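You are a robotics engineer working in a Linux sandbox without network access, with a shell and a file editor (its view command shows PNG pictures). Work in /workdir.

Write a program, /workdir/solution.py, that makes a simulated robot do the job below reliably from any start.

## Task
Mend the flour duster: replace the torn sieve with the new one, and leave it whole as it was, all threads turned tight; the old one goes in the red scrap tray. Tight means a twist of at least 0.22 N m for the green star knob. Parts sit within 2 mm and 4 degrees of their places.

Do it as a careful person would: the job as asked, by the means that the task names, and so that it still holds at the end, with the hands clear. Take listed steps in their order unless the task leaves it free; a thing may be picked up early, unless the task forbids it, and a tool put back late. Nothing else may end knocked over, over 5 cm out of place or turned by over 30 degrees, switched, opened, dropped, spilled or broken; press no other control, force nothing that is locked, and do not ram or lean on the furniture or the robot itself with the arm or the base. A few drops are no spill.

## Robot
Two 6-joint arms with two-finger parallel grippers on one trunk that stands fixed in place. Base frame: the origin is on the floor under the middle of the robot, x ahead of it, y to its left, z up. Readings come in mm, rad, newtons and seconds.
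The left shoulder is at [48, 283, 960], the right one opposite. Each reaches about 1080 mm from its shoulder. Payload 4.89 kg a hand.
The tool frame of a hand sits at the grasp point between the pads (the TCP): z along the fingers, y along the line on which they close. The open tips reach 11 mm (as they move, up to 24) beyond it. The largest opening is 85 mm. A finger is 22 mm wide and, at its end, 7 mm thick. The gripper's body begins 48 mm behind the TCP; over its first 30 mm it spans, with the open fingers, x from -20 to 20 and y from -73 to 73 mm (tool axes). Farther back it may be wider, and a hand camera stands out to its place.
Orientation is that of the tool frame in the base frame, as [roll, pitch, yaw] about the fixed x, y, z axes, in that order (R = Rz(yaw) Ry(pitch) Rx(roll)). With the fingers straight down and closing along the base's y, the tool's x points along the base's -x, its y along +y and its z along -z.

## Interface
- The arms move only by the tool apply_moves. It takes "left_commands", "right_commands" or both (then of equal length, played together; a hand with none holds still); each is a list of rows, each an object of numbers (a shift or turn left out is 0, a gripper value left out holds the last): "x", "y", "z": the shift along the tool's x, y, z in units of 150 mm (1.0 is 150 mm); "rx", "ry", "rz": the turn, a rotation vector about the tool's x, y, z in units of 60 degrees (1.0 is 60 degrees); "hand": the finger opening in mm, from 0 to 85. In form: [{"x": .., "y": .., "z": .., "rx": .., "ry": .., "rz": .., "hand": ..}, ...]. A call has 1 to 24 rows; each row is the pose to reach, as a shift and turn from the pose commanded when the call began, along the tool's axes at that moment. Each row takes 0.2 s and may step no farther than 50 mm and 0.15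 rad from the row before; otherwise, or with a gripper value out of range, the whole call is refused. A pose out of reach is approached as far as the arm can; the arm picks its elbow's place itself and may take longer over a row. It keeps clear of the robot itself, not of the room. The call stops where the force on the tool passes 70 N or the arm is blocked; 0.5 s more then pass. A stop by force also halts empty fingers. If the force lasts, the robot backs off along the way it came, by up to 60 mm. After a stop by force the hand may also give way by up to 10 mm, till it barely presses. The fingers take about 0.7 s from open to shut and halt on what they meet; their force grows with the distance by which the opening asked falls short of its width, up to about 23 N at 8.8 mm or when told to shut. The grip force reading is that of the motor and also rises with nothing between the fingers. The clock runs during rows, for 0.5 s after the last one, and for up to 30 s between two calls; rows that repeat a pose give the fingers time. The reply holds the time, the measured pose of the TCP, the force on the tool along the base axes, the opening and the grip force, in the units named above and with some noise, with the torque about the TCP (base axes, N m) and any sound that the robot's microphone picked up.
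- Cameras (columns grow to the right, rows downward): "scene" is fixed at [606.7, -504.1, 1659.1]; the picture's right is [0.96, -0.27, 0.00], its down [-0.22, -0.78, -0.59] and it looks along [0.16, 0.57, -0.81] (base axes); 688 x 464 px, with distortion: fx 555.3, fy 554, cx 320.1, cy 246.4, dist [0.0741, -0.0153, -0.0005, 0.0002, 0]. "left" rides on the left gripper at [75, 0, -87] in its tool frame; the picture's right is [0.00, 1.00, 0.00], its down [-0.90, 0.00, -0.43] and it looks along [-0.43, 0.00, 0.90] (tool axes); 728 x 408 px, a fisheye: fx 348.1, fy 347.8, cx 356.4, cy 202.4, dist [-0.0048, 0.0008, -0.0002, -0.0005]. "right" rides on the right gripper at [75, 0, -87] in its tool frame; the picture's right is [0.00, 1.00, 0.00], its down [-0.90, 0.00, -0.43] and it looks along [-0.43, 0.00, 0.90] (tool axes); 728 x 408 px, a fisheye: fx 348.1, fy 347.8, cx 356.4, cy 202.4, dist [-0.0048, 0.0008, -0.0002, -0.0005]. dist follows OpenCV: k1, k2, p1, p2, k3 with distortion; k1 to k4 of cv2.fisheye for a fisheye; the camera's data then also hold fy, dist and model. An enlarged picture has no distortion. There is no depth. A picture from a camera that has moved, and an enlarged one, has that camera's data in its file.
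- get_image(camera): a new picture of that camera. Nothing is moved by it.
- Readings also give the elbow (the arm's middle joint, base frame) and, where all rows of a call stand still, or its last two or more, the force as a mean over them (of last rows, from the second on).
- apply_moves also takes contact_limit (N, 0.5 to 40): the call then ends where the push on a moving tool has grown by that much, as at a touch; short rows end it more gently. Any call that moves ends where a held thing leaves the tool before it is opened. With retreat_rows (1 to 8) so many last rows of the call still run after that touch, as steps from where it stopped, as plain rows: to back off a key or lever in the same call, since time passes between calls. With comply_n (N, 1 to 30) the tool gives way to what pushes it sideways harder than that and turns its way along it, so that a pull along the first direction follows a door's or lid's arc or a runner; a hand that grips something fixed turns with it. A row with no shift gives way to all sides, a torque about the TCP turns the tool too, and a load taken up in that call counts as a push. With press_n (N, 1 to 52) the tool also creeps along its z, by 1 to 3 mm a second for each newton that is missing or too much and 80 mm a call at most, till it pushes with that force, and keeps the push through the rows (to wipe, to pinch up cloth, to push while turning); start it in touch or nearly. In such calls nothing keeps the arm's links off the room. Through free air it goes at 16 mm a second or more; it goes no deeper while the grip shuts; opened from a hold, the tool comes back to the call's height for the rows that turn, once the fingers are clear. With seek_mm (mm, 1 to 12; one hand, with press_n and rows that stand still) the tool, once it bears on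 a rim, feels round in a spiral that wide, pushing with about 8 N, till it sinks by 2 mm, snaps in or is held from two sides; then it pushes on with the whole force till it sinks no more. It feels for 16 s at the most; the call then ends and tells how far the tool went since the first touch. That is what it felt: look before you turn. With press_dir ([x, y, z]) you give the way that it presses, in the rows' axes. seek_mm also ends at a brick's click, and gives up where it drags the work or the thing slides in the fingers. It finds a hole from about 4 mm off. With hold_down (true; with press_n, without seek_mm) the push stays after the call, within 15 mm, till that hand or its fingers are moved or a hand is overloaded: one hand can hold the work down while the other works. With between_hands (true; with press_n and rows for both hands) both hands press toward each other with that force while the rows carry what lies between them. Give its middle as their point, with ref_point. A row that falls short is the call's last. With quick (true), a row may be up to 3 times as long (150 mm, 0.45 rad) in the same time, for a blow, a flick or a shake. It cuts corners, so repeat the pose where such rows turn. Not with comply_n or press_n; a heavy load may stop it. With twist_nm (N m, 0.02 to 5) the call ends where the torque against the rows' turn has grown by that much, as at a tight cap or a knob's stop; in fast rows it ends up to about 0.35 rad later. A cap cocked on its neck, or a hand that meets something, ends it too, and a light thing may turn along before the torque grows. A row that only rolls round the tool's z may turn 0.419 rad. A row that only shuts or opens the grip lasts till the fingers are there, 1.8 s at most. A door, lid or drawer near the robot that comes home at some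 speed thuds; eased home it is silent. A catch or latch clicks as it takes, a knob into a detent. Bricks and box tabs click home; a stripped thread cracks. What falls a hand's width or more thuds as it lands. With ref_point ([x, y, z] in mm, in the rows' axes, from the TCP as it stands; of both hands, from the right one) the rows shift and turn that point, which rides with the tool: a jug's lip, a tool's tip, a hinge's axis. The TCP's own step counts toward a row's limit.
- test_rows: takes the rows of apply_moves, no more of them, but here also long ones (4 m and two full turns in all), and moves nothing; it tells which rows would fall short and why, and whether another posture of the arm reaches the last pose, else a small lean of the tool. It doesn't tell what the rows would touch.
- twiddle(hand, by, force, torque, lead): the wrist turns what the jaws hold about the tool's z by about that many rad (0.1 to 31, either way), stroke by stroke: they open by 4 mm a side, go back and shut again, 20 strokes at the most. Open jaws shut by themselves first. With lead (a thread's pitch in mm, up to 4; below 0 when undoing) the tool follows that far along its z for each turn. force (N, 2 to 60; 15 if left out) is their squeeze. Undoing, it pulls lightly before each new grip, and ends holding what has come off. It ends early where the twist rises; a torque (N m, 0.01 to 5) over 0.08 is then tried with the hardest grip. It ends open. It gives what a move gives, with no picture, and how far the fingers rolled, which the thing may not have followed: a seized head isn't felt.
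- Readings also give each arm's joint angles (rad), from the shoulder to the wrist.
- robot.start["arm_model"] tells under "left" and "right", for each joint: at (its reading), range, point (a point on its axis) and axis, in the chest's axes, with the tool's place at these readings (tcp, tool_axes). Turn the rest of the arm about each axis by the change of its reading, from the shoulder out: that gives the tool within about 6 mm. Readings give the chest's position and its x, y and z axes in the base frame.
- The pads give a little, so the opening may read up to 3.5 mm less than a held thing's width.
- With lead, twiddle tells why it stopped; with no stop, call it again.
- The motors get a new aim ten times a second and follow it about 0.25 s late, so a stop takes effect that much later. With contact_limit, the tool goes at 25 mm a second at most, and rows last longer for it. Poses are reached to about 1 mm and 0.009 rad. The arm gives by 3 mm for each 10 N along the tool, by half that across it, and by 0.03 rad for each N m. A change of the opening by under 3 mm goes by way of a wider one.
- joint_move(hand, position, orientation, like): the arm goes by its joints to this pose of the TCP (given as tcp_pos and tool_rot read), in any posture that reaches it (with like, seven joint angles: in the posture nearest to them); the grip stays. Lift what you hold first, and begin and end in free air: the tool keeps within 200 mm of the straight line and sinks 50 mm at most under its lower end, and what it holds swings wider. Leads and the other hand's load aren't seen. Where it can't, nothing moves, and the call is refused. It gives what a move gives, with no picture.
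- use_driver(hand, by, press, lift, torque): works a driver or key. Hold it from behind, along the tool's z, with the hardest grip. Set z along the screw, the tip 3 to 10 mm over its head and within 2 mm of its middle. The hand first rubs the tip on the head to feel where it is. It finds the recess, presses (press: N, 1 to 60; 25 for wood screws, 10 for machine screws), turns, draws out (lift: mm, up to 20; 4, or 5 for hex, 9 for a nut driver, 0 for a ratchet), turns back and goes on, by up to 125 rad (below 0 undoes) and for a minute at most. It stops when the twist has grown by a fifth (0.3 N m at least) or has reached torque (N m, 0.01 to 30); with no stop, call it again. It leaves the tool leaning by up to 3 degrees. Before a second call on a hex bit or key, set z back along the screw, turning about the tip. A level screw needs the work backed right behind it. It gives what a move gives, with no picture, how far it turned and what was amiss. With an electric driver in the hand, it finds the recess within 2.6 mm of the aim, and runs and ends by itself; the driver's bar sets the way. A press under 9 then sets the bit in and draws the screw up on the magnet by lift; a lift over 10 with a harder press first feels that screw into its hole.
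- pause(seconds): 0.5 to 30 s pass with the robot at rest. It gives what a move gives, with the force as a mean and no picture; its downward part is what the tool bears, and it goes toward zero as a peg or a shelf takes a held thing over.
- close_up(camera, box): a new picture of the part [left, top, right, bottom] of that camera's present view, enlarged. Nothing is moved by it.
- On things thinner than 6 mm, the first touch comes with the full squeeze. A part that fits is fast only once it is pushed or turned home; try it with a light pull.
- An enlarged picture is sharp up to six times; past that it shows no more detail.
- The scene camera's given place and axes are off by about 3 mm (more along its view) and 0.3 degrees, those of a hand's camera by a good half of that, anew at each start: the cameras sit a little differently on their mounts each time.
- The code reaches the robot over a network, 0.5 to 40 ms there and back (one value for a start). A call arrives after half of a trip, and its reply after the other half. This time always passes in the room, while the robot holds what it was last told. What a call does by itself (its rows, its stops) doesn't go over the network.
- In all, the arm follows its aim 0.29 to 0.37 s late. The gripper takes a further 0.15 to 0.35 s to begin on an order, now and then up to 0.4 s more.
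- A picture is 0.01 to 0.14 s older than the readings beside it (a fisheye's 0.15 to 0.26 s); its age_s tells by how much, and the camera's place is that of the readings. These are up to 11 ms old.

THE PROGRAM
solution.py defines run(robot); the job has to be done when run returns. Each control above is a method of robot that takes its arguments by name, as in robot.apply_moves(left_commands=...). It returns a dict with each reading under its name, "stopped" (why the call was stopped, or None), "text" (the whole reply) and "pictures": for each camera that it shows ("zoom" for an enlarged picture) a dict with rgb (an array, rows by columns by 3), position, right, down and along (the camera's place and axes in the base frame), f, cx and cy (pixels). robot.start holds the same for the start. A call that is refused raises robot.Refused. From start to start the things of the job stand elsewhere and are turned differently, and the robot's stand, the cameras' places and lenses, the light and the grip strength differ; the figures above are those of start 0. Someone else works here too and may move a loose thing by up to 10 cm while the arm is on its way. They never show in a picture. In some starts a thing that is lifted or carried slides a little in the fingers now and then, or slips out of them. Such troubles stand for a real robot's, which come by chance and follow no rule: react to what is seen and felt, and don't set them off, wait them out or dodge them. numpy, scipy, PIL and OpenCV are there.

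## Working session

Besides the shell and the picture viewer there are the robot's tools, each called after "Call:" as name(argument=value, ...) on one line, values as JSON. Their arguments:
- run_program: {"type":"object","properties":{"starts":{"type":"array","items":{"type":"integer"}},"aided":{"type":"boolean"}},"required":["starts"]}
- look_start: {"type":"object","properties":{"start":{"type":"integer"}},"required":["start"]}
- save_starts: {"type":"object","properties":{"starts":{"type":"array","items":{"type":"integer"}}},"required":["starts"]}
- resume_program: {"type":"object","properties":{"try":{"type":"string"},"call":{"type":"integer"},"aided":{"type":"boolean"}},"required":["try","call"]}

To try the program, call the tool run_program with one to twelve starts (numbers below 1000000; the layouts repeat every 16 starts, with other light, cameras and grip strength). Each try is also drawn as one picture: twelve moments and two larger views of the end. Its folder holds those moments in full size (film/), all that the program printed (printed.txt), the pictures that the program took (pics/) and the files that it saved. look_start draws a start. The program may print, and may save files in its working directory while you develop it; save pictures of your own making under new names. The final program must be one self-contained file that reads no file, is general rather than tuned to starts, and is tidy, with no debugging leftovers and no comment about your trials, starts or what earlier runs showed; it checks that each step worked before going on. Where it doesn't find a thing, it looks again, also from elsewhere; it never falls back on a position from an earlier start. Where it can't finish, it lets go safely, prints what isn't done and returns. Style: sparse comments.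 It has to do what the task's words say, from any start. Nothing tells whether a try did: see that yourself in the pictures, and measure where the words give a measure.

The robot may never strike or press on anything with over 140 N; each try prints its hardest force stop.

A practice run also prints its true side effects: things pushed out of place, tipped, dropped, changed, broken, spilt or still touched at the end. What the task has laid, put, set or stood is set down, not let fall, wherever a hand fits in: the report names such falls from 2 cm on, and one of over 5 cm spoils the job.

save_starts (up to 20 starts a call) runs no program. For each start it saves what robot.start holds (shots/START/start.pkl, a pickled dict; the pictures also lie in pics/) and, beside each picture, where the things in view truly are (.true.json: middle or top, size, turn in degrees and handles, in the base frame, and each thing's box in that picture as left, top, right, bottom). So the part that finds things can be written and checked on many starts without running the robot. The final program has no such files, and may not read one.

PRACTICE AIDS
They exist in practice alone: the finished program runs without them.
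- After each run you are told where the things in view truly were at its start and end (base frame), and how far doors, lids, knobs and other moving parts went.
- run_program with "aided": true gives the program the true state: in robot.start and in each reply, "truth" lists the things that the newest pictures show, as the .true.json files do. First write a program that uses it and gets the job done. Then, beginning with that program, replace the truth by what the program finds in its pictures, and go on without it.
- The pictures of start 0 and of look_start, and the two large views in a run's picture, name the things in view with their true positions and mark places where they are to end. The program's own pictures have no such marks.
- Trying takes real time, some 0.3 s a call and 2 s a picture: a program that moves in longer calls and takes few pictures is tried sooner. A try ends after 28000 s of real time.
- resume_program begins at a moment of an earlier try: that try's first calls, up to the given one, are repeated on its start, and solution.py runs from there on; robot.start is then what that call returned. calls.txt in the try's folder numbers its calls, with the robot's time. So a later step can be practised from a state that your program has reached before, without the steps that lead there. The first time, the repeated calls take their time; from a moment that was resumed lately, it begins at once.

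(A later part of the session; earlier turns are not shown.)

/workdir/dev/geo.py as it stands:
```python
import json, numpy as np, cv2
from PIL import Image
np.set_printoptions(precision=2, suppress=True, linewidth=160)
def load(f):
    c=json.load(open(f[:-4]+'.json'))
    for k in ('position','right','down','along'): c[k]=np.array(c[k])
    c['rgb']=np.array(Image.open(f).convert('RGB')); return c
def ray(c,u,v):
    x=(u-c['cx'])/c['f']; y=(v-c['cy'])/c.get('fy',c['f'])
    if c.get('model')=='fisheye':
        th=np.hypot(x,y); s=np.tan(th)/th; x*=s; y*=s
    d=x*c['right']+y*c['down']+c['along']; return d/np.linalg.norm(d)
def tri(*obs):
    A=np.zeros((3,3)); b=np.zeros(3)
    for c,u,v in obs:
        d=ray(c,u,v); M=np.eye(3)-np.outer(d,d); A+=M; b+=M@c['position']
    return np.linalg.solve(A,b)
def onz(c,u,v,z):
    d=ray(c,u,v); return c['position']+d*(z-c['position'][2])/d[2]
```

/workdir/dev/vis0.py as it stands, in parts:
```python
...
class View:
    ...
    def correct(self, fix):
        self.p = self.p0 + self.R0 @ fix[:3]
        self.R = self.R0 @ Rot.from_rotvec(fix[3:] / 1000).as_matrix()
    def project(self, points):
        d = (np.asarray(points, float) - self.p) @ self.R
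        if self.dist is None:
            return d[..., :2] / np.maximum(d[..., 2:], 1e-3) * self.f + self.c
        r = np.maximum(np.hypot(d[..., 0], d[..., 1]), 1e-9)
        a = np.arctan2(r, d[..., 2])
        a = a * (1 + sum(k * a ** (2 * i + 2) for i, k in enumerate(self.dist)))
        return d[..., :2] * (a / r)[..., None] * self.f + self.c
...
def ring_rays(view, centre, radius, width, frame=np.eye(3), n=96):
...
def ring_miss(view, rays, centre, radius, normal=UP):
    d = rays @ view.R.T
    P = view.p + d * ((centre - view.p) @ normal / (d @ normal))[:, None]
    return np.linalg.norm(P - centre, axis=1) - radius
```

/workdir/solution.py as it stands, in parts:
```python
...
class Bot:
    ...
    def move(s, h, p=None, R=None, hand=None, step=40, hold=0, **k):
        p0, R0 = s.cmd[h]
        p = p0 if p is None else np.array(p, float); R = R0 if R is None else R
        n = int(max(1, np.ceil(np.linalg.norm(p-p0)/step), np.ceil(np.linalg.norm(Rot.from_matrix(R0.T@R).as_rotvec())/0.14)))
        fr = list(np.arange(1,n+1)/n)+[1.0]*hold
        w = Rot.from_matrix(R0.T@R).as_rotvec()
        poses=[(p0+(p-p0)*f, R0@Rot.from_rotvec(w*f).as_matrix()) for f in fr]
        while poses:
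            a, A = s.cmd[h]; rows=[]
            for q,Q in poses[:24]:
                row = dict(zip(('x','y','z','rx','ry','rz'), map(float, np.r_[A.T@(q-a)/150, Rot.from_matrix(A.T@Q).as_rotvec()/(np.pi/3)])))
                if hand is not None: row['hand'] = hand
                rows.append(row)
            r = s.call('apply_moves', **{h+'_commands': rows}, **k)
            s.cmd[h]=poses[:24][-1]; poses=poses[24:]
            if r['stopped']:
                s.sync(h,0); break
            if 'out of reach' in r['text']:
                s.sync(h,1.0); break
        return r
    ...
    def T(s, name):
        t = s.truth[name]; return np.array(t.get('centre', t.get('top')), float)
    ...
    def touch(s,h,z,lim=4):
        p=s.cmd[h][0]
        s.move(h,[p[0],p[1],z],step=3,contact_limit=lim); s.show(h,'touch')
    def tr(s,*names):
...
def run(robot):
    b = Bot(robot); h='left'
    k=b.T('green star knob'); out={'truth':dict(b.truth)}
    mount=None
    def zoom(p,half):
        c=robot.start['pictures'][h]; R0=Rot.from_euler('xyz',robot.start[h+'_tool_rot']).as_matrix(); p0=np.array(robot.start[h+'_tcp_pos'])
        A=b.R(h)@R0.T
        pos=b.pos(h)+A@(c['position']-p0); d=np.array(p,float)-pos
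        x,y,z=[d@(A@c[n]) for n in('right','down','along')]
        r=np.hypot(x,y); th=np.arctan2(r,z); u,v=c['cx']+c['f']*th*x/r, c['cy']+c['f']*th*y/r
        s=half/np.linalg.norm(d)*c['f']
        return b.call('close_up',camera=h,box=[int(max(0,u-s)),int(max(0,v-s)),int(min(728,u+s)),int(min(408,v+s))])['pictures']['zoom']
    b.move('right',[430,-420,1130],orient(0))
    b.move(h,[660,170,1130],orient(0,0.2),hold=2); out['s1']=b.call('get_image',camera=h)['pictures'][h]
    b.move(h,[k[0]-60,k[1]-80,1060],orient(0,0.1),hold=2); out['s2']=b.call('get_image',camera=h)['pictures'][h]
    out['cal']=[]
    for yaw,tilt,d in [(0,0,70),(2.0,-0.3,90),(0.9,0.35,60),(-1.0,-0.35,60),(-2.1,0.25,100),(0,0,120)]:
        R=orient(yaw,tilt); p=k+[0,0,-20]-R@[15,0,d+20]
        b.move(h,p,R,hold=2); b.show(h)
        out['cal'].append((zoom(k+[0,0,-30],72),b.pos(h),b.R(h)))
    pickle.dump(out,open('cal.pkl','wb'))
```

```bash
cd /workdir && cat > /tmp/par.py <<'E'
import sys; sys.path.insert(0,'/workdir/dev')
from vis0 import *
from geo import load
P=lambda r,n: View(load(f'/workdir/runs/{r:03d}_start0/pics/{n:03d}_zoom.png'))
# bundle over duster pictures of start 0
R={'rimo':(60,856),'rimi':(57,856),'tip':(3.3,892),'hub':(11,836),'ringi':(47,830),'disc':(61,858.3),'boss':(17,876),'rhub':(11,852),'cap':(7.8,903.9)}
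use=[((7,78),['disc','boss','tip']),((7,93),['rimo','rimi','tip','rhub']),((7,96),['rimo','rimi','tip','rhub']),((8,132),['rimo','rimi','tip','hub','ringi']),((8,160),['rimo','rimi','tip']),((8,163),['rimo','rimi','tip']),((9,214),['rimo','rimi','tip','hub','ringi']),((10,234),['rimo','rimi','tip','rhub','ringi']),((10,252),['disc','boss','tip']),((8,139),['rimo','rimi','tip','hub','ringi']),((8,111),['rimo','rimi','tip','rhub','ringi'])]
names=list(R)[:-1]
V=[P(*u[0]) for u in use]
x0=np.r_[np.zeros(6),780,129,np.ravel([R[n] for n in names])]
x=x0.copy()
for w in (2.0,1.2,0.8,0.6):
    obs=[]
    for v,u in zip(V,use):
        v.correct(x[:6])
        for n in u[1]:
            i=8+2*names.index(n); obs.append((v,i,ring_rays(v,np.r_[x[6:8],x[i+1]],x[i],w)))
    def res(x,parts=False):
        r=[]
        for v,i,a in obs:
            v.correct(x[:6]); r.append(ring_miss(v,a,np.r_[x[6:8],x[i+1]],x[i]))
        if parts: return r
        return np.concatenate(r+[x[:6]/np.array([2,2,2,3,3,3])*0.3,[(x[8+2*names.index('tip')+1]-892)*3,(x[8+2*names.index('boss')+1]-876)*3]])
    x=least_squares(res,x,loss='cauchy',f_scale=max(0.1,w/6)).x
print(x[:8]); 
for k,n in enumerate(names): print(n,x[8+2*k:10+2*k])
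ims=[]
for v,u in zip(V,use):
    v.correct(x[:6]); im=v.rgb.astype('uint8').copy()
    for n in u[1]:
        i=8+2*names.index(n); a=np.arange(60)*2*np.pi/60
        for q in v.project(np.r_[x[6:8],x[i+1]]+x[i]*np.c_[np.cos(a),np.sin(a),0*a]): cv2.circle(im,tuple(np.round(q).astype(int).tolist()),1,(255,0,0),-1)
    ims.append(cv2.resize(im,(600,600)))
M=np.vstack([np.hstack([ims[i] for i in r]) for r in ([0,1,3],[6,7,9])])
cv2.imwrite('/tmp/m1.png',M[...,::-1])
E
python /tmp/par.py
```

```text
[-39.76  -0.44  -1.4   -2.98   3.14  -2.33 780.81  88.33]
rimo [ 59.51 856.87]
rimi [ 56.83 856.82]
tip [  3.04 892.88]
hub [ 11.22 836.74]
ringi [ 48.58 830.59]
disc [ 60.99 859.07]
boss [ 16.97 876.68]
rhub [ 10.96 852.89]
```

View /tmp/m1.png

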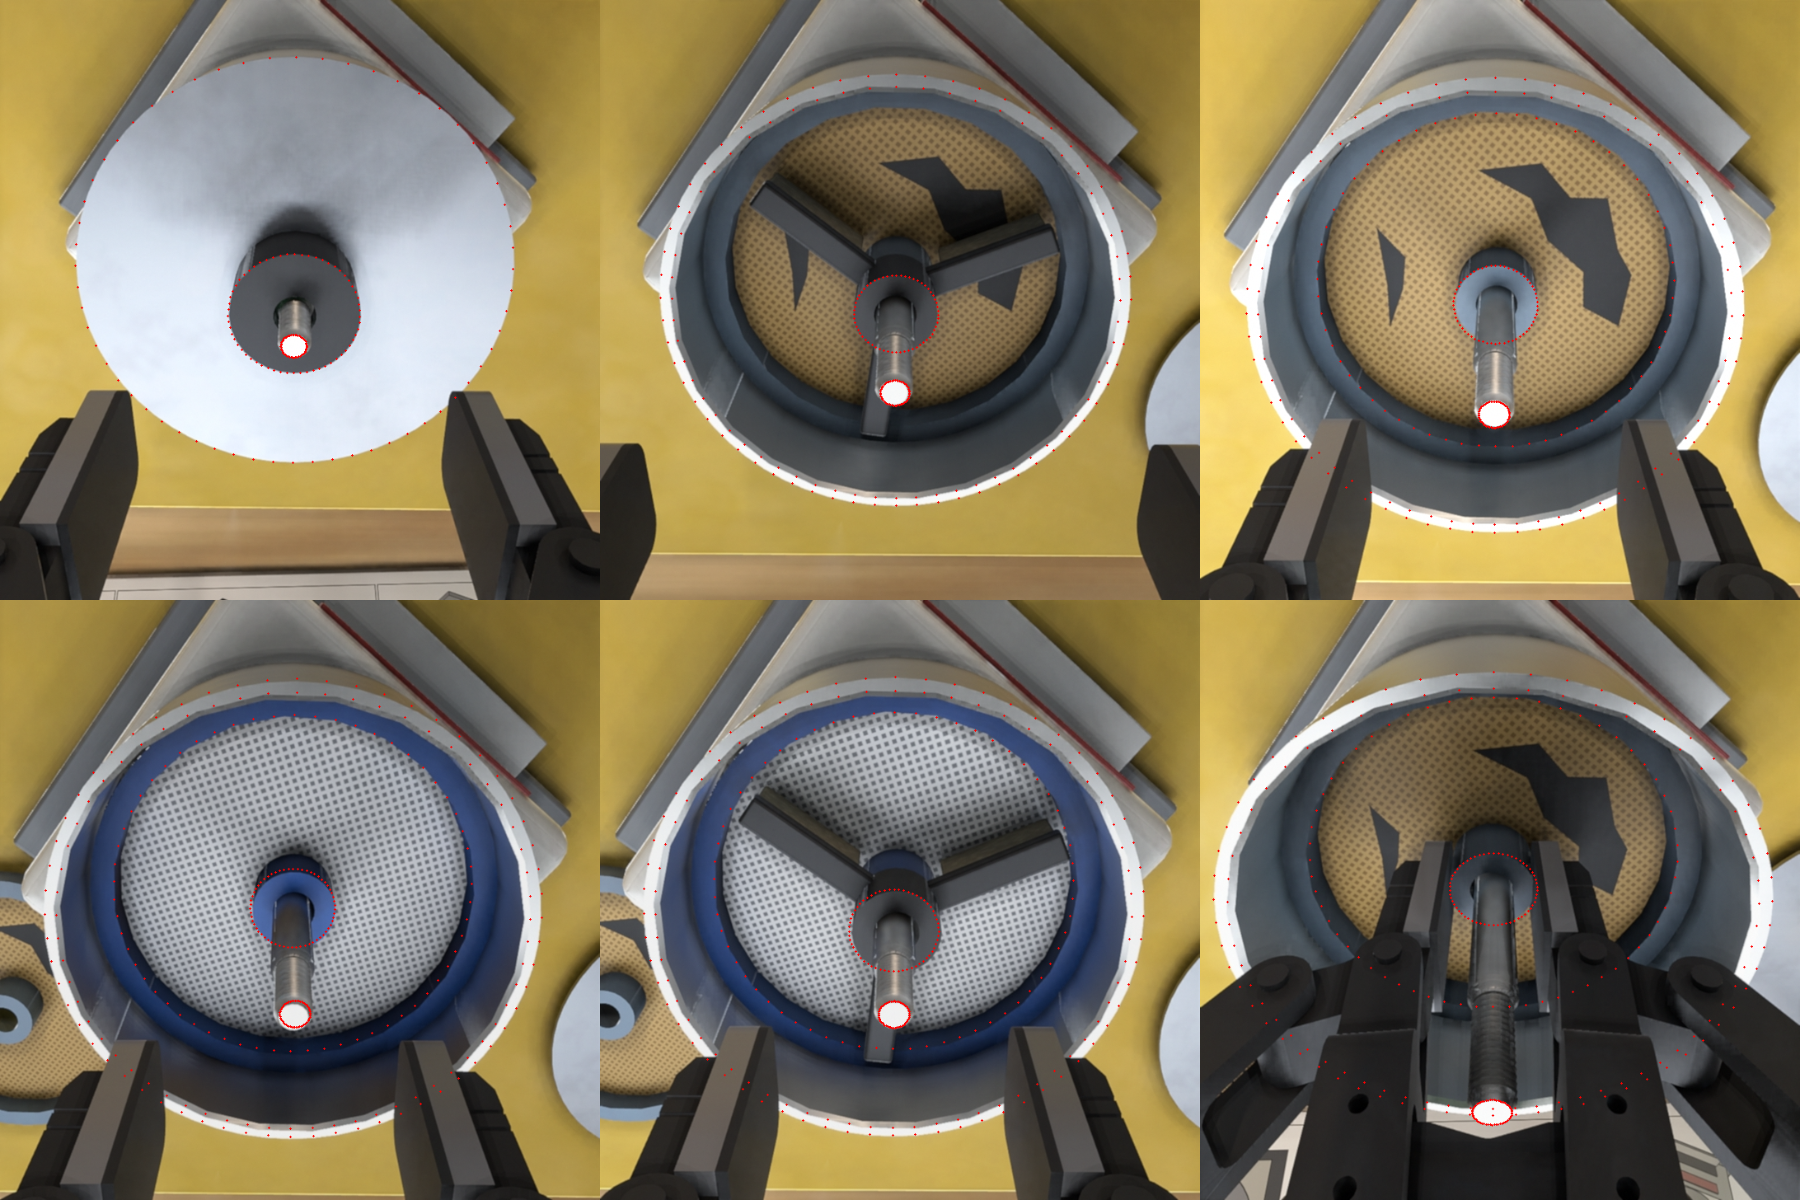

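```bash
cd /workdir && cat > dev/core.py <<'E'
"""Mends the flour duster: strips it, scraps the torn sieve and builds it up with the new one.

Lengths are in mm and angles in rad. A part's place is the middle of its underside, its "foot".
"""
from collections import namedtuple

import cv2
import numpy as np
from scipy.ndimage import gaussian_filter1d
from scipy.optimize import least_squares
from scipy.spatial.transform import Rotation

UP = np.array([0.0, 0.0, 1.0])

# seat: foot above the mat when built in; grip: TCP above the foot; width: where it is gripped;
# rings: round edges as (radius, height); marks: bands as (colour, inner, outer radius, height).
Part = namedtuple('Part', 'name seat grip width radius rings marks')
SIEVE_RINGS = ((11, 18), (5.3, 18), (55, 12), (48.5, 12))
KNOB = Part('knob', 126, 26, 41, 21, ((7.8, 27.7),),
            (('green', 10, 17, 27), ('not green', 28, 36, 20)))
COVER = Part('cover', 100, 33, 34, 61, ((17, 26), (5.3, 26), (61, 8.2)),
             (('dark', 7, 15, 26), ('pale', 42, 58, 8), ('not pale', 65, 71, 8)))
ROTOR = Part('rotor', 71, 46, 22, 47, ((11, 31), (5.3, 31)),
             (('dark', 5, 10, 31), ('bare', 24, 42, 20), ('bare', 50, 56, 20)))
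TORN = Part('torn sieve', 68, 30, 22, 55, SIEVE_RINGS,
            (('slate', 49, 54, 12), ('tan', 18, 42, 3)))
NEW = Part('new sieve', 68, 30, 22, 55, SIEVE_RINGS,
           (('blue', 49, 54, 12), ('not blue', 18, 42, 3), ('blue', 6, 10, 18)))

POST_TOP = 142
POST_RINGS = ((3.05, POST_TOP), (59.5, 106), (56.8, 106))
BODY_RADIUS = 105
MAT_THICKNESS = 10
TRAY_SIZE, TRAY_HEIGHT, TRAY_FLOOR = (190, 145), 25, 3
STROKE = 12 * np.pi / 7  # six of the knob's seven lobes
LEAD = 1.25 / (2 * np.pi)
TIGHT = 0.36  # N m
ATTEMPTS = 7

Fit = namedtuple('Fit', 'foot axis support')


class Mishap(Exception):
    """A step went wrong; another attempt may mend it."""


def norm(vector):
    return np.linalg.norm(vector, axis=-1)


def turn(rotvec):
    return Rotation.from_rotvec(rotvec).as_matrix()


def rotvec(matrix):
    return Rotation.from_matrix(matrix).as_rotvec()


def orient(yaw=0.0, tilt=0.0):
    """Fingers down, leaning by tilt toward the direction yaw."""
    return Rotation.from_euler('ZY', [yaw, -tilt]).as_matrix() @ np.diag([-1.0, 1.0, -1.0])


def heading(vector):
    return np.arctan2(vector[1], vector[0])


def upright(axis):
    """The least rotation that brings UP onto axis."""
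    return Rotation.align_vectors([axis], [UP])[0].as_matrix()


def spokes(axis, count):
    angles = np.arange(count) * 2 * np.pi / count
    return np.column_stack([np.cos(angles), np.sin(angles), 0 * angles]) @ upright(axis).T


def raised(rings, height):
    return tuple((radius, level + height) for radius, level in rings)


class View:
    """A hand camera's picture, with the pose of the hand that took it."""

    def __init__(self, picture, arm):
        self.rgb = np.asarray(picture['rgb'], np.uint8)
        self.tone = np.sqrt(self.rgb.astype(np.float32) + 10)
        self.focal = np.array([picture['f'], picture.get('fy', picture['f'])])
        self.middle = np.array([picture['cx'], picture['cy']])
        self.dist = picture['dist'] if picture.get('model') == 'fisheye' else None
        axes = np.column_stack([picture['right'], picture['down'], picture['along']])
        self.given = np.array(picture['position'], float), turn(rotvec(axes))
        self.tcp, self.tool, self.opening = arm.pos, arm.rot, arm.opening
        self.screens = []
        self.correct(arm.camera_fix)

    def correct(self, fix):
        position, axes = self.given
        self.pos, self.rot = position + axes @ fix[:3], axes @ turn(fix[3:] / 1000)

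    def project(self, points):
        local = (points - self.pos) @ self.rot
        if self.dist is None:
            return local[..., :2] / np.maximum(local[..., 2:], 1e-3) * self.focal + self.middle
        radius = np.maximum(norm(local[..., :2]), 1e-9)
        angle = np.arctan2(radius, local[..., 2])
        angle = angle * (1 + sum(k * angle ** (2 * i + 2) for i, k in enumerate(self.dist)))
        return local[..., :2] * (angle / radius)[..., None] * self.focal + self.middle

    def ray(self, pixel):
        flat = (np.asarray(pixel) - self.middle) / self.focal
        angle = max(norm(flat), 1e-9)
        return self.rot @ np.append(flat / angle * np.sin(angle), np.cos(angle))

    def sample(self, image, points, outside=np.nan):
        pixels = self.project(points).astype(np.float32)
        return cv2.remap(image, pixels[..., 0], pixels[..., 1], cv2.INTER_LINEAR,
                         borderValue=(outside,) * 3)

    def visible(self, points):
        """Whether points are in the picture and not behind the fingers or a screening disc."""
        pixels = self.project(points)
        seen = ((pixels > 2) & (pixels < np.array(self.rgb.shape[1::-1]) - 3)).all(-1)
        eye, sight = (self.pos - self.tcp) @ self.tool, (points - self.pos) @ self.tool
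        tip = 25 - 13 * (self.opening / 85) ** 3
        for face in (12, 0, -12):
            share = (face - eye[0]) / np.minimum(sight[..., 0], -1e-6)
            aside = np.abs(eye[1] + share * sight[..., 1]) - self.opening / 2
            back = tip - eye[2] - share * sight[..., 2]
            finger = (back > 0) & (aside > -0.5) & (aside < 16 + 2.2 * np.maximum(back - 16, 0))
            seen &= ~((share < 1) & (finger | (back > tip + 42)))
        for centre, radius in self.screens:
            share = (centre[2] - self.pos[2]) / (points[..., 2] - self.pos[2])
            crossing = self.pos + share[..., None] * (points - self.pos)
            seen &= ~((share < 1) & (norm(crossing - centre) < radius))
        return seen

    def colour(self, name):
        hsv = cv2.cvtColor(self.rgb, cv2.COLOR_RGB2HSV)
        hue, saturation, value = np.moveaxis(hsv.astype(int), -1, 0)
        bounds = {
            'green': (45, 92, 40, 255, 30), 'blue': (98, 125, 105, 255, 35),
            'slate': (92, 125, 22, 115, 50), 'pale': (0, 180, 0, 60, 95),
            'mat': (20, 36, 105, 255, 70), 'wood': (8, 19, 55, 175, 90),
            'bare': (8, 36, 55, 255, 70), 'tan': (8, 24, 55, 190, 50)}
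        if name.startswith('not '):
            return 1 - self.colour(name[4:])
        if name == 'red':
            mask = ((hue < 7) | (hue > 168)) & (saturation > 70) & (value > 45)
        elif name == 'dark':
            mask = (value < 125) & (saturation * value < 255 * 28)
        else:
            low, high, dull, vivid, dim = bounds[name]
            mask = ((hue >= low) & (hue <= high) & (saturation >= dull) & (saturation <= vivid)
                    & (value >= dim))
        return mask.astype(np.float32)

    def edges(self, centre, axis, radius, window):
        """Rays (camera axes) to the sharpest edge on each spoke of a ring; also the spokes seen."""
        out = spokes(axis, 72)
        out = out[self.visible(centre + radius * out)]
        if not len(out):
            return np.zeros((0, 3)), 0
        step = norm(centre - self.pos) / self.focal[0] / 2
        count = int(window / step) + 7
        radii = radius + step * np.arange(-count, count + 1)
        tones = self.sample(self.tone, centre + out[:, None] * radii[:, None])
        slope = np.nan_to_num(norm(gaussian_filter1d(tones, 2.5, axis=1, order=1)))[:, 5:-5]
        peak = np.clip(slope.argmax(1), 1, slope.shape[1] - 2)
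        before, at, after = (slope[np.arange(len(out)), peak + i] for i in (-1, 0, 1))
        good = (at > 0.04) & (at >= before) & (at >= after)
        shift = 0.5 * (before - after) / np.minimum(before - 2 * at + after, -1e-9)
        points = centre + out * (radii[peak + 5] + step * shift)[:, None]
        return (points[good] - self.pos) @ self.rot, len(out)

    def misses(self, rays, centre, axis, radius):
        rays = rays @ self.rot.T
        points = self.pos + rays * ((centre - self.pos) @ axis / (rays @ axis))[:, None]
        return norm(points - centre) - radius

    def search(self, rings, foot, axis, span, depth):
        """The foot near the given one at which the rings show the most contrast."""
        sight = foot + axis * rings[0][1] - self.pos
        steps = np.arange(-span, span + 0.1, 1.0)
        shifts = np.stack(np.meshgrid(steps, steps, [0.0]), -1).reshape(-1, 3) @ upright(axis).T
        feet = np.concatenate([foot + shifts + sight / abs(sight @ axis) * far
                               for far in np.arange(-depth, depth + 0.1, 3.0)])
        tone = cv2.GaussianBlur(self.tone, (0, 0), 0.4 * self.focal[0] / norm(sight))
        score = np.zeros(len(feet))
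        for radius, height in rings:
            out = spokes(axis, 36)
            out = out[self.visible(foot + axis * height + radius * out)]
            if len(out):
                inner, outer = (self.sample(tone, feet[:, None] + axis * height + out * (radius + gap))
                                for gap in (-0.9, 0.9))
                score += np.minimum(np.nan_to_num(norm(outer - inner)), 2.0).sum(1)
        return feet[score.argmax()]

    def fit(self, rings, foot, axis=UP, span=6, depth=0, lean=False):
        """Fits rings on a common axis: sideways, in height if depth is given, in tilt if lean."""
        foot = self.search(rings, foot, axis, span, depth)
        free = 5 if lean else 3 if depth else 2
        for window in (4.0, 2.5, 1.5, 0.9) if lean else (1.5, 0.9):
            edges = [self.edges(foot + axis * height, axis, radius, window)[0]
                     for radius, height in rings]
            frame = upright(axis)

            def pose(change):
                change = np.pad(change, (0, 5 - free))
                tilted = turn(frame[:, :2] @ change[3:] / 50) @ axis
                return foot + frame @ change[:3] + (axis - tilted) * rings[0][1], tilted

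            def misses(change):
                place, tilted = pose(change)
                return np.concatenate([0.05 * change] + [
                    self.misses(rays, place + tilted * height, tilted, radius)
                    for rays, (radius, height) in zip(edges, rings)])

            foot, axis = pose(least_squares(misses, np.zeros(free), loss='cauchy',
                                            f_scale=window / 5).x)
        hits = spokes_seen = 0
        for radius, height in rings:
            rays, count = self.edges(foot + axis * height, axis, radius, 1.3)
            hits += np.sum(np.abs(self.misses(rays, foot + axis * height, axis, radius)) < 0.5)
            spokes_seen += count
        return Fit(foot, axis, hits / max(spokes_seen, 24 * len(rings)))

    def rotor_angle(self, foot):
        """The direction of one of the rotor's three dark arms."""
        out = spokes(UP, 360)
        points = foot + 20.5 * UP + out[:, None] * np.arange(18.0, 44.0, 2.0)[:, None]
        aside = np.cross(UP, out)[:, None]
        on, left, right = (self.sample(self.tone, points + gap * aside)[..., 0]
                           for gap in (0.0, 6.0, -6.0))
        darker = np.clip(np.nan_to_num(left + right - 2 * on), 0, 4) * self.visible(points)
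        folded = np.sqrt(darker.mean(1)).reshape(3, -1).sum(0)
        return np.radians(gaussian_filter1d(folded, 3, mode='wrap').argmax())

    def knob_pixel(self):
        """The middle of the largest green patch, and how far off a knob of that size would be."""
        mask = cv2.morphologyEx(self.colour('green').astype(np.uint8), cv2.MORPH_OPEN, np.ones((3, 3)))
        outlines = cv2.findContours(mask, cv2.RETR_EXTERNAL, cv2.CHAIN_APPROX_NONE)[0]
        if not outlines:
            raise Mishap('no green knob in view')
        pixel, radius = cv2.minEnclosingCircle(max(outlines, key=cv2.contourArea))
        return pixel, KNOB.radius * self.focal[0] / radius


class Table:
    """A survey picture, laid out as a plan of the table round the duster."""
    CELL = 2.0

    def __init__(self, view, base):
        self.view, self.base = view, base
        view.screens = [(base + height * UP, radius) for height, radius in
                        ((45, 62), (65, 62), (85, 62), (108, 64), (130, 20), (152, 24))]
        xs, ys = np.arange(-330, 280, self.CELL), np.arange(-640, 520, self.CELL)
        self.grid = base + np.stack(np.meshgrid(xs, ys, [0.0], indexing='ij'), -1)[:, :, 0]

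    def plan(self, colour, height=0.0):
        points = self.grid + height * UP
        return self.view.sample(self.view.colour(colour), points, 0.0) * self.view.visible(points)

    def share(self, colour, inner, outer, height):
        """For each cell, the share of the visible band round it that has this colour."""
        steps = np.arange(-(outer // self.CELL), outer // self.CELL + 1) * self.CELL
        radius = np.hypot(*np.meshgrid(steps, steps))
        band = ((radius >= inner) & (radius <= outer)).astype(np.float32)
        seen = self.view.visible(self.grid + height * UP).astype(np.float32)
        return (cv2.filter2D(self.plan(colour, height), -1, band)
                / np.maximum(cv2.filter2D(seen, -1, band), 0.6 * band.sum()))

    def find(self, part):
        score = np.prod([self.share(*mark) for mark in part.marks], axis=0)
        cell = np.unravel_index(score.argmax(), score.shape)
        dbg('find', part.name, self.grid[cell], score[cell])
        if score[cell] < 0.3:
            return None
        foot = self.grid[cell]
        mat, wood = (self.share(colour, part.radius, part.radius + 12, 0)[cell]
                     for colour in ('mat', 'wood'))
        if wood > 2 * mat:
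            sight = foot - self.view.pos
            foot = foot - MAT_THICKNESS * sight / sight[2]
        return foot

    def tray(self):
        """The middle of the tray's floor and the direction of its long side."""
        red = (self.plan('red') > 0.5) & (self.plan('red', TRAY_HEIGHT) > 0.5)
        outlines = cv2.findContours(red.astype(np.uint8), cv2.RETR_EXTERNAL, cv2.CHAIN_APPROX_NONE)[0]
        if not outlines:
            raise Mishap('no red tray in view')
        outline = max(outlines, key=lambda points: cv2.contourArea(cv2.convexHull(points)))
        corners = cv2.boxPoints(cv2.minAreaRect(outline))[:, ::-1] * self.CELL + self.grid[0, 0, :2]
        sides = sorted(np.diff(corners[:3], axis=0), key=norm, reverse=True)
        dbg('tray', corners.mean(0), norm(np.array(sides)))
        if np.abs(norm(np.array(sides)) - TRAY_SIZE).max() > 18:
            raise Mishap('the tray is not wholly in view')
        return (np.append(corners.mean(0), self.base[2] + TRAY_FLOOR),
                np.append(sides[0] / norm(sides[0]), 0.0))

    def free_spot(self, part, wish, arms):
        """The place nearest to wish with room for the part and the hand, on the mat if possible."""
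        room = max(part.radius + 10, 42)
        cost = norm(self.grid - wish)
        cost[norm(self.grid - self.base) < max(BODY_RADIUS + part.radius + 12, 160)] = np.inf
        for arm in arms:
            cost[~arm.reaches(self.grid + 110 * UP, 0.0)] = np.inf
        for colour, level in (('mat', 0), ('wood', -MAT_THICKNESS)):
            clear = cv2.medianBlur((self.plan(colour, level) > 0.5).astype(np.uint8), 3)
            clearance = cv2.distanceTransform(np.pad(clear, 1), cv2.DIST_L2, 5)[1:-1, 1:-1] * self.CELL
            allowed = np.where(clearance > room, cost, np.inf)
            cell = np.unravel_index(allowed.argmin(), allowed.shape)
            if np.isfinite(allowed[cell]):
                return self.grid[cell] + level * UP
        raise Mishap(f'no free place for the {part.name}')


class Arm:
    """One arm with its camera. It keeps the commanded pose (aim), to which rows are relative."""

    def __init__(self, robot, name):
        self.robot, self.name = robot, name
        self.side = 1 if name == 'left' else -1
        self.read(robot.start)
        self.aim = self.pos, self.rot
        self.shoulder = np.array(robot.start['chest position']) + [60, 420 * self.side, 0]
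        self.camera_fix = np.zeros(6)
        self.first_view = View(robot.start['pictures'][name], self)
        self.held = None

    def read(self, reply):
        self.pos = np.array(reply[f'{self.name}_tcp_pos'], float)
        self.rot = Rotation.from_euler('xyz', reply[f'{self.name}_tool_rot']).as_matrix()
        self.force = np.array(reply.get(f'{self.name}_mean force') or reply[f'{self.name}_wrist_force'])
        self.torque = np.array(reply[f'{self.name}_wrist_torque'])
        self.opening = reply[f'{self.name}_opening']
        self.wrist = reply[f'{self.name}_joint angles'][-1]

    def reaches(self, points, tilt):
        """Whether the TCP gets to points with the fingers leaning outward by tilt."""
        offset = points - self.shoulder
        rise = offset[..., 2] + 242 * np.cos(tilt) - 100 * np.sin(tilt)
        out = np.sqrt(np.maximum(817 ** 2 - rise ** 2, 0)) + 100 * np.cos(tilt) + 242 * np.sin(tilt)
        return norm(offset[..., :2]) < np.hypot(out, 133) - 14

    def play(self, poses, hand=None, **options):
        """Runs through the poses; returns why it stopped short, or None."""
        for first in range(0, len(poses), 24):
            (origin, axes), rows = self.aim, []
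            for pos, rot in poses[first:first + 24]:
                values = np.append(axes.T @ (pos - origin) / 150, rotvec(axes.T @ rot) / (np.pi / 3))
                rows.append(dict(zip(('x', 'y', 'z', 'rx', 'ry', 'rz'), values.round(7).tolist())))
                if hand is not None:
                    rows[-1]['hand'] = hand
            reply = self.robot.apply_moves(**{f'{self.name}_commands': rows}, **options)
            self.read(reply)
            self.aim = pos, rot
            stop = reply['stopped'] or ('out of reach' if 'out of reach' in reply['text'] else None)
            if stop and 'contact_limit' in options:
                self.aim = np.append(pos[:2], self.pos[2]), rot
            elif stop or 'press_n' in options:
                self.aim = self.pos, self.rot
            if stop:
                return stop
        return None

    def line(self, pos, rot, step, step_angle=0.14, ease=True):
        origin, axes = self.aim
        swing = rotvec(axes.T @ rot)
        count = int(max(1, np.ceil(norm(pos - origin) / step), np.ceil(norm(swing) / step_angle)))
        shares = np.arange(1, count + 1) / count
        if ease and count > 1:
            shares = np.append(shares - 0.5 / count, 1.0)
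        return [(origin + share * (pos - origin), axes @ turn(share * swing)) for share in shares]

    def move(self, pos, rot=None, hand=None):
        rot = self.aim[1] if rot is None else rot
        stop = self.play(self.line(np.asarray(pos, float), rot, 30 if self.held else 45), hand)
        if stop:
            raise Mishap(f'the {self.name} arm stopped: {stop}')

    def servo(self, pos, rot=None, tolerance=0.4):
        """Moves, then works off the error that the joints' friction leaves."""
        rot = self.aim[1] if rot is None else rot
        if norm(pos - self.aim[0]) > 1e-6 or norm(rotvec(rot @ self.aim[1].T)) > 1e-6:
            self.move(pos, rot)
        for _ in range(4):
            error, swing = pos - self.pos, rotvec(rot @ self.rot.T)
            if norm(error * [1, 1, 0.5]) < tolerance and norm(swing) < tolerance / 70:
                break
            self.aim = pos - 0.8 * error, turn(-0.8 * swing) @ rot
            self.move(pos, rot)

    def feel(self, height, limit=4, step=3):
        """Goes straight down or up to this height; returns whether it met something first."""
        pos, rot = self.aim
        stop = self.play(self.line(np.append(pos[:2], height), rot, step, ease=False), contact_limit=limit)
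        if stop and 'force' not in stop:
            raise Mishap(f'the {self.name} arm stopped: {stop}')
        return bool(stop)

    def roll(self, angle, height=None, step=0.41, **options):
        """Turns about the tool's z, clockwise from above; returns why it stopped short, or None."""
        pos, rot = self.aim
        shift = 0.0 if height is None else pos[2] - height
        count = int(max(1, np.ceil(abs(angle) / step)))
        return self.play([(pos + rot[:, 2] * shift * share, rot @ turn(UP * angle * share))
                          for share in np.arange(1, count + 1) / count], **options)

    def fingers(self, opening):
        self.play([self.aim], hand=opening)

    def rest(self):
        self.read(self.robot.pause(seconds=0.5))

    def view(self):
        self.rest()
        return View(self.robot.get_image(camera=self.name)['pictures'][self.name], self)

    def close_up(self, point, radius):
        self.rest()
        first = self.first_view
        pixel = first.project(first.tcp + first.tool @ self.rot.T @ (point - self.pos))
        eye = self.pos + self.rot @ first.tool.T @ (first.pos - first.tcp)
        half = radius / norm(point - eye) * first.focal[0]
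        size = first.rgb.shape[1::-1]
        low, high = np.clip([pixel - half, pixel + half], 0, size).astype(int)
        if min(high - low) < 16:
            raise Mishap('the place to look at is out of view')
        reply = self.robot.close_up(camera=self.name, box=[*low.tolist(), *high.tolist()])
        return View(reply['pictures']['zoom'], self)

    def rise(self, height):
        if self.aim[0][2] < height - 1:
            self.move(np.append(self.aim[0][:2], height))


class Held:
    """A part in the fingers, with its foot and axis in the tool frame."""

    def __init__(self, part, arm, fit):
        self.part, self.arm = part, arm
        self.foot, self.axis = arm.rot.T @ (fit.foot - arm.pos), arm.rot.T @ fit.axis

    def place(self):
        return self.arm.pos + self.arm.rot @ self.foot

    def pose(self, foot, yaw):
        """The tool pose that stands the part upright at foot."""
        rot = orient(yaw)
        rot = upright(rot @ self.axis).T @ rot
        return foot - rot @ self.foot, rot


class Job:
    def __init__(self, robot):
        self.left, self.right = Arm(robot, 'left'), Arm(robot, 'right')
        self.active = self.right
        self.base = None  # the post's axis, at the level of the mat
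        self.table = None
        self.outlook = 0
        self.rotor_angle = None

    # Looking

    def use(self, arm):
        """Makes way for this arm by drawing the other one back."""
        if arm is not self.active:
            self.clear(self.active)
            self.active.move(self.active.shoulder + [370, 0, 170], orient())
            self.active = arm
        return arm

    def clear(self, arm):
        if self.base is not None:
            arm.rise(self.base[2] + POST_TOP + 50)
        if abs(arm.wrist) > 2.4:
            arm.roll(arm.wrist)

    def wide_view(self, across):
        arm = self.use(self.left)
        self.clear(arm)
        forward, aside = ((0, 0), (40, -170), (40, 150), (-80, 0))[self.outlook % 4]
        arm.move(arm.shoulder * [1, 0, 1] + [600 + forward, max(across + aside, 0), 170],
                 orient(0, 0.2), hand=85)
        return arm.view()

    def survey(self):
        self.table = Table(self.wide_view(self.base[1] - 20), self.base)
        return self.table

    def find_duster(self):
        """Finds the knob from two places, then the duster's axis and the camera's own error."""
        arm, first = self.left, self.wide_view(170)
        pixel, distance = first.knob_pixel()
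        rough = first.pos + first.ray(pixel) * distance
        if not 200 < distance < 700:
            raise Mishap('no green knob in view')
        aside = -110 if rough[1] > arm.pos[1] else 110
        arm.move([min(rough[0] - 90, 740), arm.pos[1] - aside, arm.pos[2]], orient(0, 0.15))
        second = arm.view()
        rays = np.column_stack([first.ray(pixel), -second.ray(second.knob_pixel()[0])])
        lengths = np.linalg.lstsq(rays, second.pos - first.pos, rcond=None)[0]
        if norm(rays @ lengths + first.pos - second.pos) > 8 or abs(lengths[0] / distance - 1) > 0.25:
            raise Mishap('the two views of the knob disagree')
        self.calibrate(first.pos + rays[:, 0] * lengths[0] - (KNOB.seat + 22) * UP)
        return True

    def calibrate(self, base):
        arm, views = self.left, []
        rings = raised(KNOB.rings, KNOB.seat) + raised(COVER.rings[2:], COVER.seat)
        dbg('rough', base)
        for yaw, tilt, distance in ((0, 0, 110), (2.0, -0.3, 110), (0.9, 0.35, 80),
                                    (-0.9, -0.2, 80), (-2.1, -0.1, 110), (0, 0, 80)):
            rot = orient(yaw, tilt)
            pos = base + 120 * UP - rot @ [15, 0, distance + 10]
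            if not arm.reaches(pos, tilt * np.cos(yaw - heading(pos - arm.shoulder))):
                continue
            arm.move(pos, rot)
            view = arm.close_up(base + 115 * UP, 80)
            fit = view.fit(rings, base, span=12, depth=12)
            dbg('cal', fit)
            if fit.support < 0.5:
                raise Mishap('the duster is not where its knob seemed to be')
            views.append((view, [view.edges(fit.foot + height * UP, UP, radius, 0.9)[0]
                                 for radius, height in rings]))
            base = fit.foot

        def misses(guess):
            parts = [guess[3:] / [4, 4, 4, 8, 8, 8]]
            for view, edges in views:
                view.correct(guess[3:])
                parts += [view.misses(rays, guess[:3] + height * UP, UP, radius)
                          for rays, (radius, height) in zip(edges, rings)]
            return np.concatenate(parts)

        result = least_squares(misses, np.append(base, np.zeros(6)), loss='soft_l1', f_scale=0.2)
        dbg('calibrated', result.x, np.median(np.abs(result.fun)))
        if len(views) < 4 or np.median(np.abs(result.fun)) > 0.5:
            raise Mishap('the views of the duster disagree')
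        self.base, arm.camera_fix = result.x[:3], result.x[3:]

    def sight_duster(self, view, top, span=6):
        """Where the view shows the duster's axis, with this part uppermost; None if it doesn't."""
        rings = POST_RINGS
        if top is KNOB:
            rings = raised(COVER.rings[2:], COVER.seat)
        elif top is COVER:
            rings = POST_RINGS[:1] + raised(COVER.rings[::2], COVER.seat)
        fit = view.fit(rings, self.base, span=span)
        dbg('sight', top and top.name, fit.foot - self.base, fit.support)
        return fit.foot if fit.support > 0.55 else None

    def relocate(self, top):
        """Finds the duster again after it has been shifted."""
        arm = self.left
        arm.move(self.base + [-70, 0, 330], orient(0, 0.15))
        view = arm.close_up(self.base + 110 * UP, 190)
        if arm.held:
            view.screens = [(arm.held.place() + 10 * UP, arm.held.part.radius + 3)]
        rings = raised(COVER.rings[2:], COVER.seat) if top in (KNOB, COVER) else POST_RINGS[1:]
        fits = [view.fit(rings, self.base + [x, y, 0], span=30)
                for x in range(-90, 91, 60) for y in range(-90, 91, 60)]
        best = max(fits, key=lambda fit: fit.support)
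        dbg('relocate', best)
        if best.support < 0.5:
            raise Mishap('the duster is not to be seen')
        self.base = best.foot

    def inspect(self, top):
        """Looks into the duster from above; returns the view and whether top is on its seat."""
        arm = self.use(self.left)
        self.clear(arm)
        for _ in range(2):
            arm.move(self.base + (POST_TOP + 58) * UP, orient(), hand=70)
            view = arm.close_up(self.base + 100 * UP, 76)
            base = self.sight_duster(view, top)
            if base is not None:
                self.base = base
                break
            self.relocate(top)
        else:
            raise Mishap('the duster is not to be seen')
        if top is None:
            return view, True
        seat = self.base + top.seat * UP
        rings = top.rings if top is KNOB else top.rings[:1] + top.rings[3:]
        fit = view.fit(rings, seat, span=3)
        dbg('inspect', top.name, fit.foot - seat, fit.support)
        return view, fit.support > 0.4 and norm(fit.foot - seat) < 1.3

    def gauge(self, arm):
        """Measures the held part anew; returns how far it has slid in the fingers."""
        held = arm.held
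        part, foot, axis = held.part, held.place(), arm.rot @ held.axis
        if abs(arm.opening - part.width) > 4:
            raise Mishap(f'the {part.name} has slipped out of the fingers')
        view = arm.close_up(foot + part.rings[0][1] * axis, max(part.radius, 35) + 8)
        foot, axis = held.place(), arm.rot @ held.axis
        fit = view.fit(part.rings, foot, axis, span=4)
        slid = norm(fit.foot - foot) if fit.support > 0.5 else np.inf
        dbg('gauge', part.name, arm.rot.T @ (fit.foot - foot), fit.support)
        if slid > 0.8:
            fit = view.fit(part.rings, foot, axis, span=12, depth=9, lean=part.radius > 50)
            dbg('gauge again', arm.rot.T @ (fit.foot - foot), arm.rot.T @ fit.axis - held.axis, fit.support)
        if fit.support > 0.5:
            arm.held = Held(part, arm, fit)
        return slid

    # Handling

    def grip_pose(self, part, foot, yaw, tilt):
        rot = orient(yaw, tilt)
        return foot + (part.grip - 18 + 8 * np.sin(tilt)) * UP - 18 * rot[:, 2], rot

    def grasp(self, arm, part, foot, yaw, tilt):
        """From above the part: comes down on it, shuts and measures how it lies in the fingers."""
        pos, rot = self.grip_pose(part, foot, yaw, tilt)
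        arm.servo(pos + 22 * UP, rot, tolerance=1.0)
        if arm.feel(pos[2], step=4):
            raise Mishap(f'the fingers met something above the {part.name}')
        arm.servo(pos, tolerance=0.6)
        arm.fingers(0)
        dbg('grasp', part.name, arm.opening, arm.force)
        if abs(arm.opening - part.width) > 3:
            raise Mishap(f'the fingers missed the {part.name}')
        view = arm.close_up(foot + part.rings[0][1] * UP, max(part.radius, 35) + 8)
        on_post = norm(foot[:2] - self.base[:2]) < 5
        fit = view.fit(part.rings[:1] + part.rings[3:] if on_post else part.rings, foot, span=5)
        dbg('in hand', fit.foot - foot, fit.support)
        if fit.support < 0.4:
            raise Mishap(f'the {part.name} does not lie well in the fingers')
        arm.held = Held(part, arm, Fit(foot, UP, 1.0) if on_post else fit)

    def pick_up(self, arm, part, foot, tilt):
        """Picks a part up from the table; returns the view from above it and its exact place."""
        self.use(arm)
        yaw = heading(foot - arm.shoulder) if tilt else 0.0
        if norm(foot - self.base) < 150:
            yaw = np.clip(heading(self.base - foot), -2.3, 2.3)
        pos, rot = self.grip_pose(part, foot, yaw, tilt)
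        arm.move(self.gate(arm, pos, self.base[2] + POST_TOP + 70), rot, hand=part.width + 22)
        arm.move(pos + 62 * UP)
        view = arm.close_up(foot + 15 * UP, part.radius + 28)
        fit = view.fit(part.rings, foot, span=14)
        dbg('hover', part.name, fit.foot, fit.foot - foot, fit.support)
        if fit.support < 0.55:
            raise Mishap(f'the {part.name} is not where it was')
        self.grasp(arm, part, fit.foot, yaw, tilt)
        return view, fit.foot

    def gate(self, arm, pos, height):
        """A point at this height, clear of the duster, from which pos is reached in a line."""
        away = (pos - self.base) * [1, 1, 0]
        gate = np.append((self.base + away * min(1, 185 / norm(away)))[:2], height)
        while not arm.reaches(gate, 0.0) and not arm.reaches(gate, self.lean_of(arm, gate)):
            gate[:2] += 5 * (arm.shoulder - gate)[:2] / norm((arm.shoulder - gate)[:2])
        return gate

    def lean_of(self, arm, pos):
        outward = (pos - arm.shoulder)[:2]
        return np.arcsin(arm.aim[1][:2, 2] @ outward / norm(outward))

    def lift_clear(self, arm):
        """Raises the held part above the post, gently while it is on it."""
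        height = self.base[2] + POST_TOP + 8 + arm.pos[2] - arm.held.place()[2]
        if norm((arm.held.place() - self.base)[:2]) < 15:
            for _ in range(3):
                if not arm.feel(height, limit=12, step=5):
                    return height
                dbg('lift stop', arm.pos, arm.force)
                arm.servo(arm.aim[0] + (self.base - arm.held.place()) * [1, 1, 0])
            raise Mishap(f'the {arm.held.part.name} does not come off the post')
        arm.rise(arm.pos[2] + 30)
        arm.move(self.gate(arm, arm.aim[0], height))
        return height

    def set_down(self, arm, spot):
        """Carries the held part to spot and lets go once it rests there."""
        part = arm.held.part
        height = self.lift_clear(arm)
        leaning = arm.held.axis[2] > -0.999
        yaw = heading(spot - arm.shoulder) if leaning else heading(-arm.aim[1][:, 0])
        pos, rot = arm.held.pose(spot, yaw)
        arm.move(self.gate(arm, pos, height), rot)
        arm.move(pos + 45 * UP)
        self.gauge(arm)
        pos, rot = arm.held.pose(spot, yaw)
        arm.servo(pos + 32 * UP, rot, tolerance=1.5)
        touched = arm.feel(pos[2] + 8, step=5) or arm.feel(pos[2] - 14, step=2)
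        gap = arm.held.place()[2] - spot[2]
        dbg('set down', part.name, spot, touched, gap, arm.force)
        if not touched or gap > 9:
            raise Mishap(f'the {part.name} found no level place to rest')
        self.release(arm)

    def release(self, arm):
        opening, arm.held = arm.held.part.width + 18, None
        arm.fingers(opening)
        arm.rise(arm.aim[0][2] + 45)

    def parking(self, part, arms=None):
        wish = {KNOB: [-130, 150, 0], COVER: [70, 200, 0], ROTOR: [-70, 230, 0]}.get(part, [-130, -130, 0])
        return self.table.free_spot(part, self.base + wish, arms or [self.left])

    def slide_on(self, arm, yaw, depth):
        """Lowers the held part over the post till its foot is depth above the mat."""
        part = arm.held.part
        pos, rot = arm.held.pose(self.base + (POST_TOP + 3 - (14 if part is ROTOR else 0)) * UP, yaw)
        arm.servo(pos, rot, tolerance=0.3)
        goal = arm.held.pose(self.base + depth * UP, yaw)[0]
        dbg('start', arm.held.place() - self.base)
        for attempt in range(5):
            touched = arm.feel(goal[2] - 4, limit=5, step=2.5)
            gap = arm.pos[2] - goal[2]
            dbg('slide', part.name, attempt, touched, arm.held.place() - self.base, gap, arm.force)
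            if not touched:
                raise Mishap(f'the {part.name} has not met its seat')
            if gap < 2.5:
                return
            arm.servo(np.append(goal[:2], arm.pos[2] + 2), rot, tolerance=0.25)
            dbg('centred', arm.held.place() - self.base, arm.force)
            if attempt >= 2:
                arm.feel(arm.pos[2] - 4, limit=2, step=1)
                arm.play([arm.aim] * 3, press_n=8, seek_mm=3, press_dir=(arm.aim[1].T @ -UP).tolist())
                dbg('sought', arm.held.place() - self.base, arm.force)
                arm.aim = np.append(goal[:2], arm.pos[2]), rot
                if arm.pos[2] - goal[2] < 2.5:
                    return
        raise Mishap(f'the {part.name} does not go onto the post')

    def bring_over(self, part, under):
        """Fetches a part from the table and holds it over the post; returns the hand's yaw."""
        arm = self.left
        foot = self.survey().find(part)
        if foot is None:
            raise Mishap(f'the {part.name} is not to be seen')
        _, tilt = self.choose([arm], lambda _: [foot + 95 * UP], 0.55)
        view, foot = self.pick_up(arm, part, foot, tilt)
        yaw = 0.0
        if part is ROTOR:
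            third = 2 * np.pi / 3
            yaw = heading(-arm.rot[:, 0]) + self.rotor_angle - view.rotor_angle(foot)
            yaw = (yaw + third / 2) % third - third / 2
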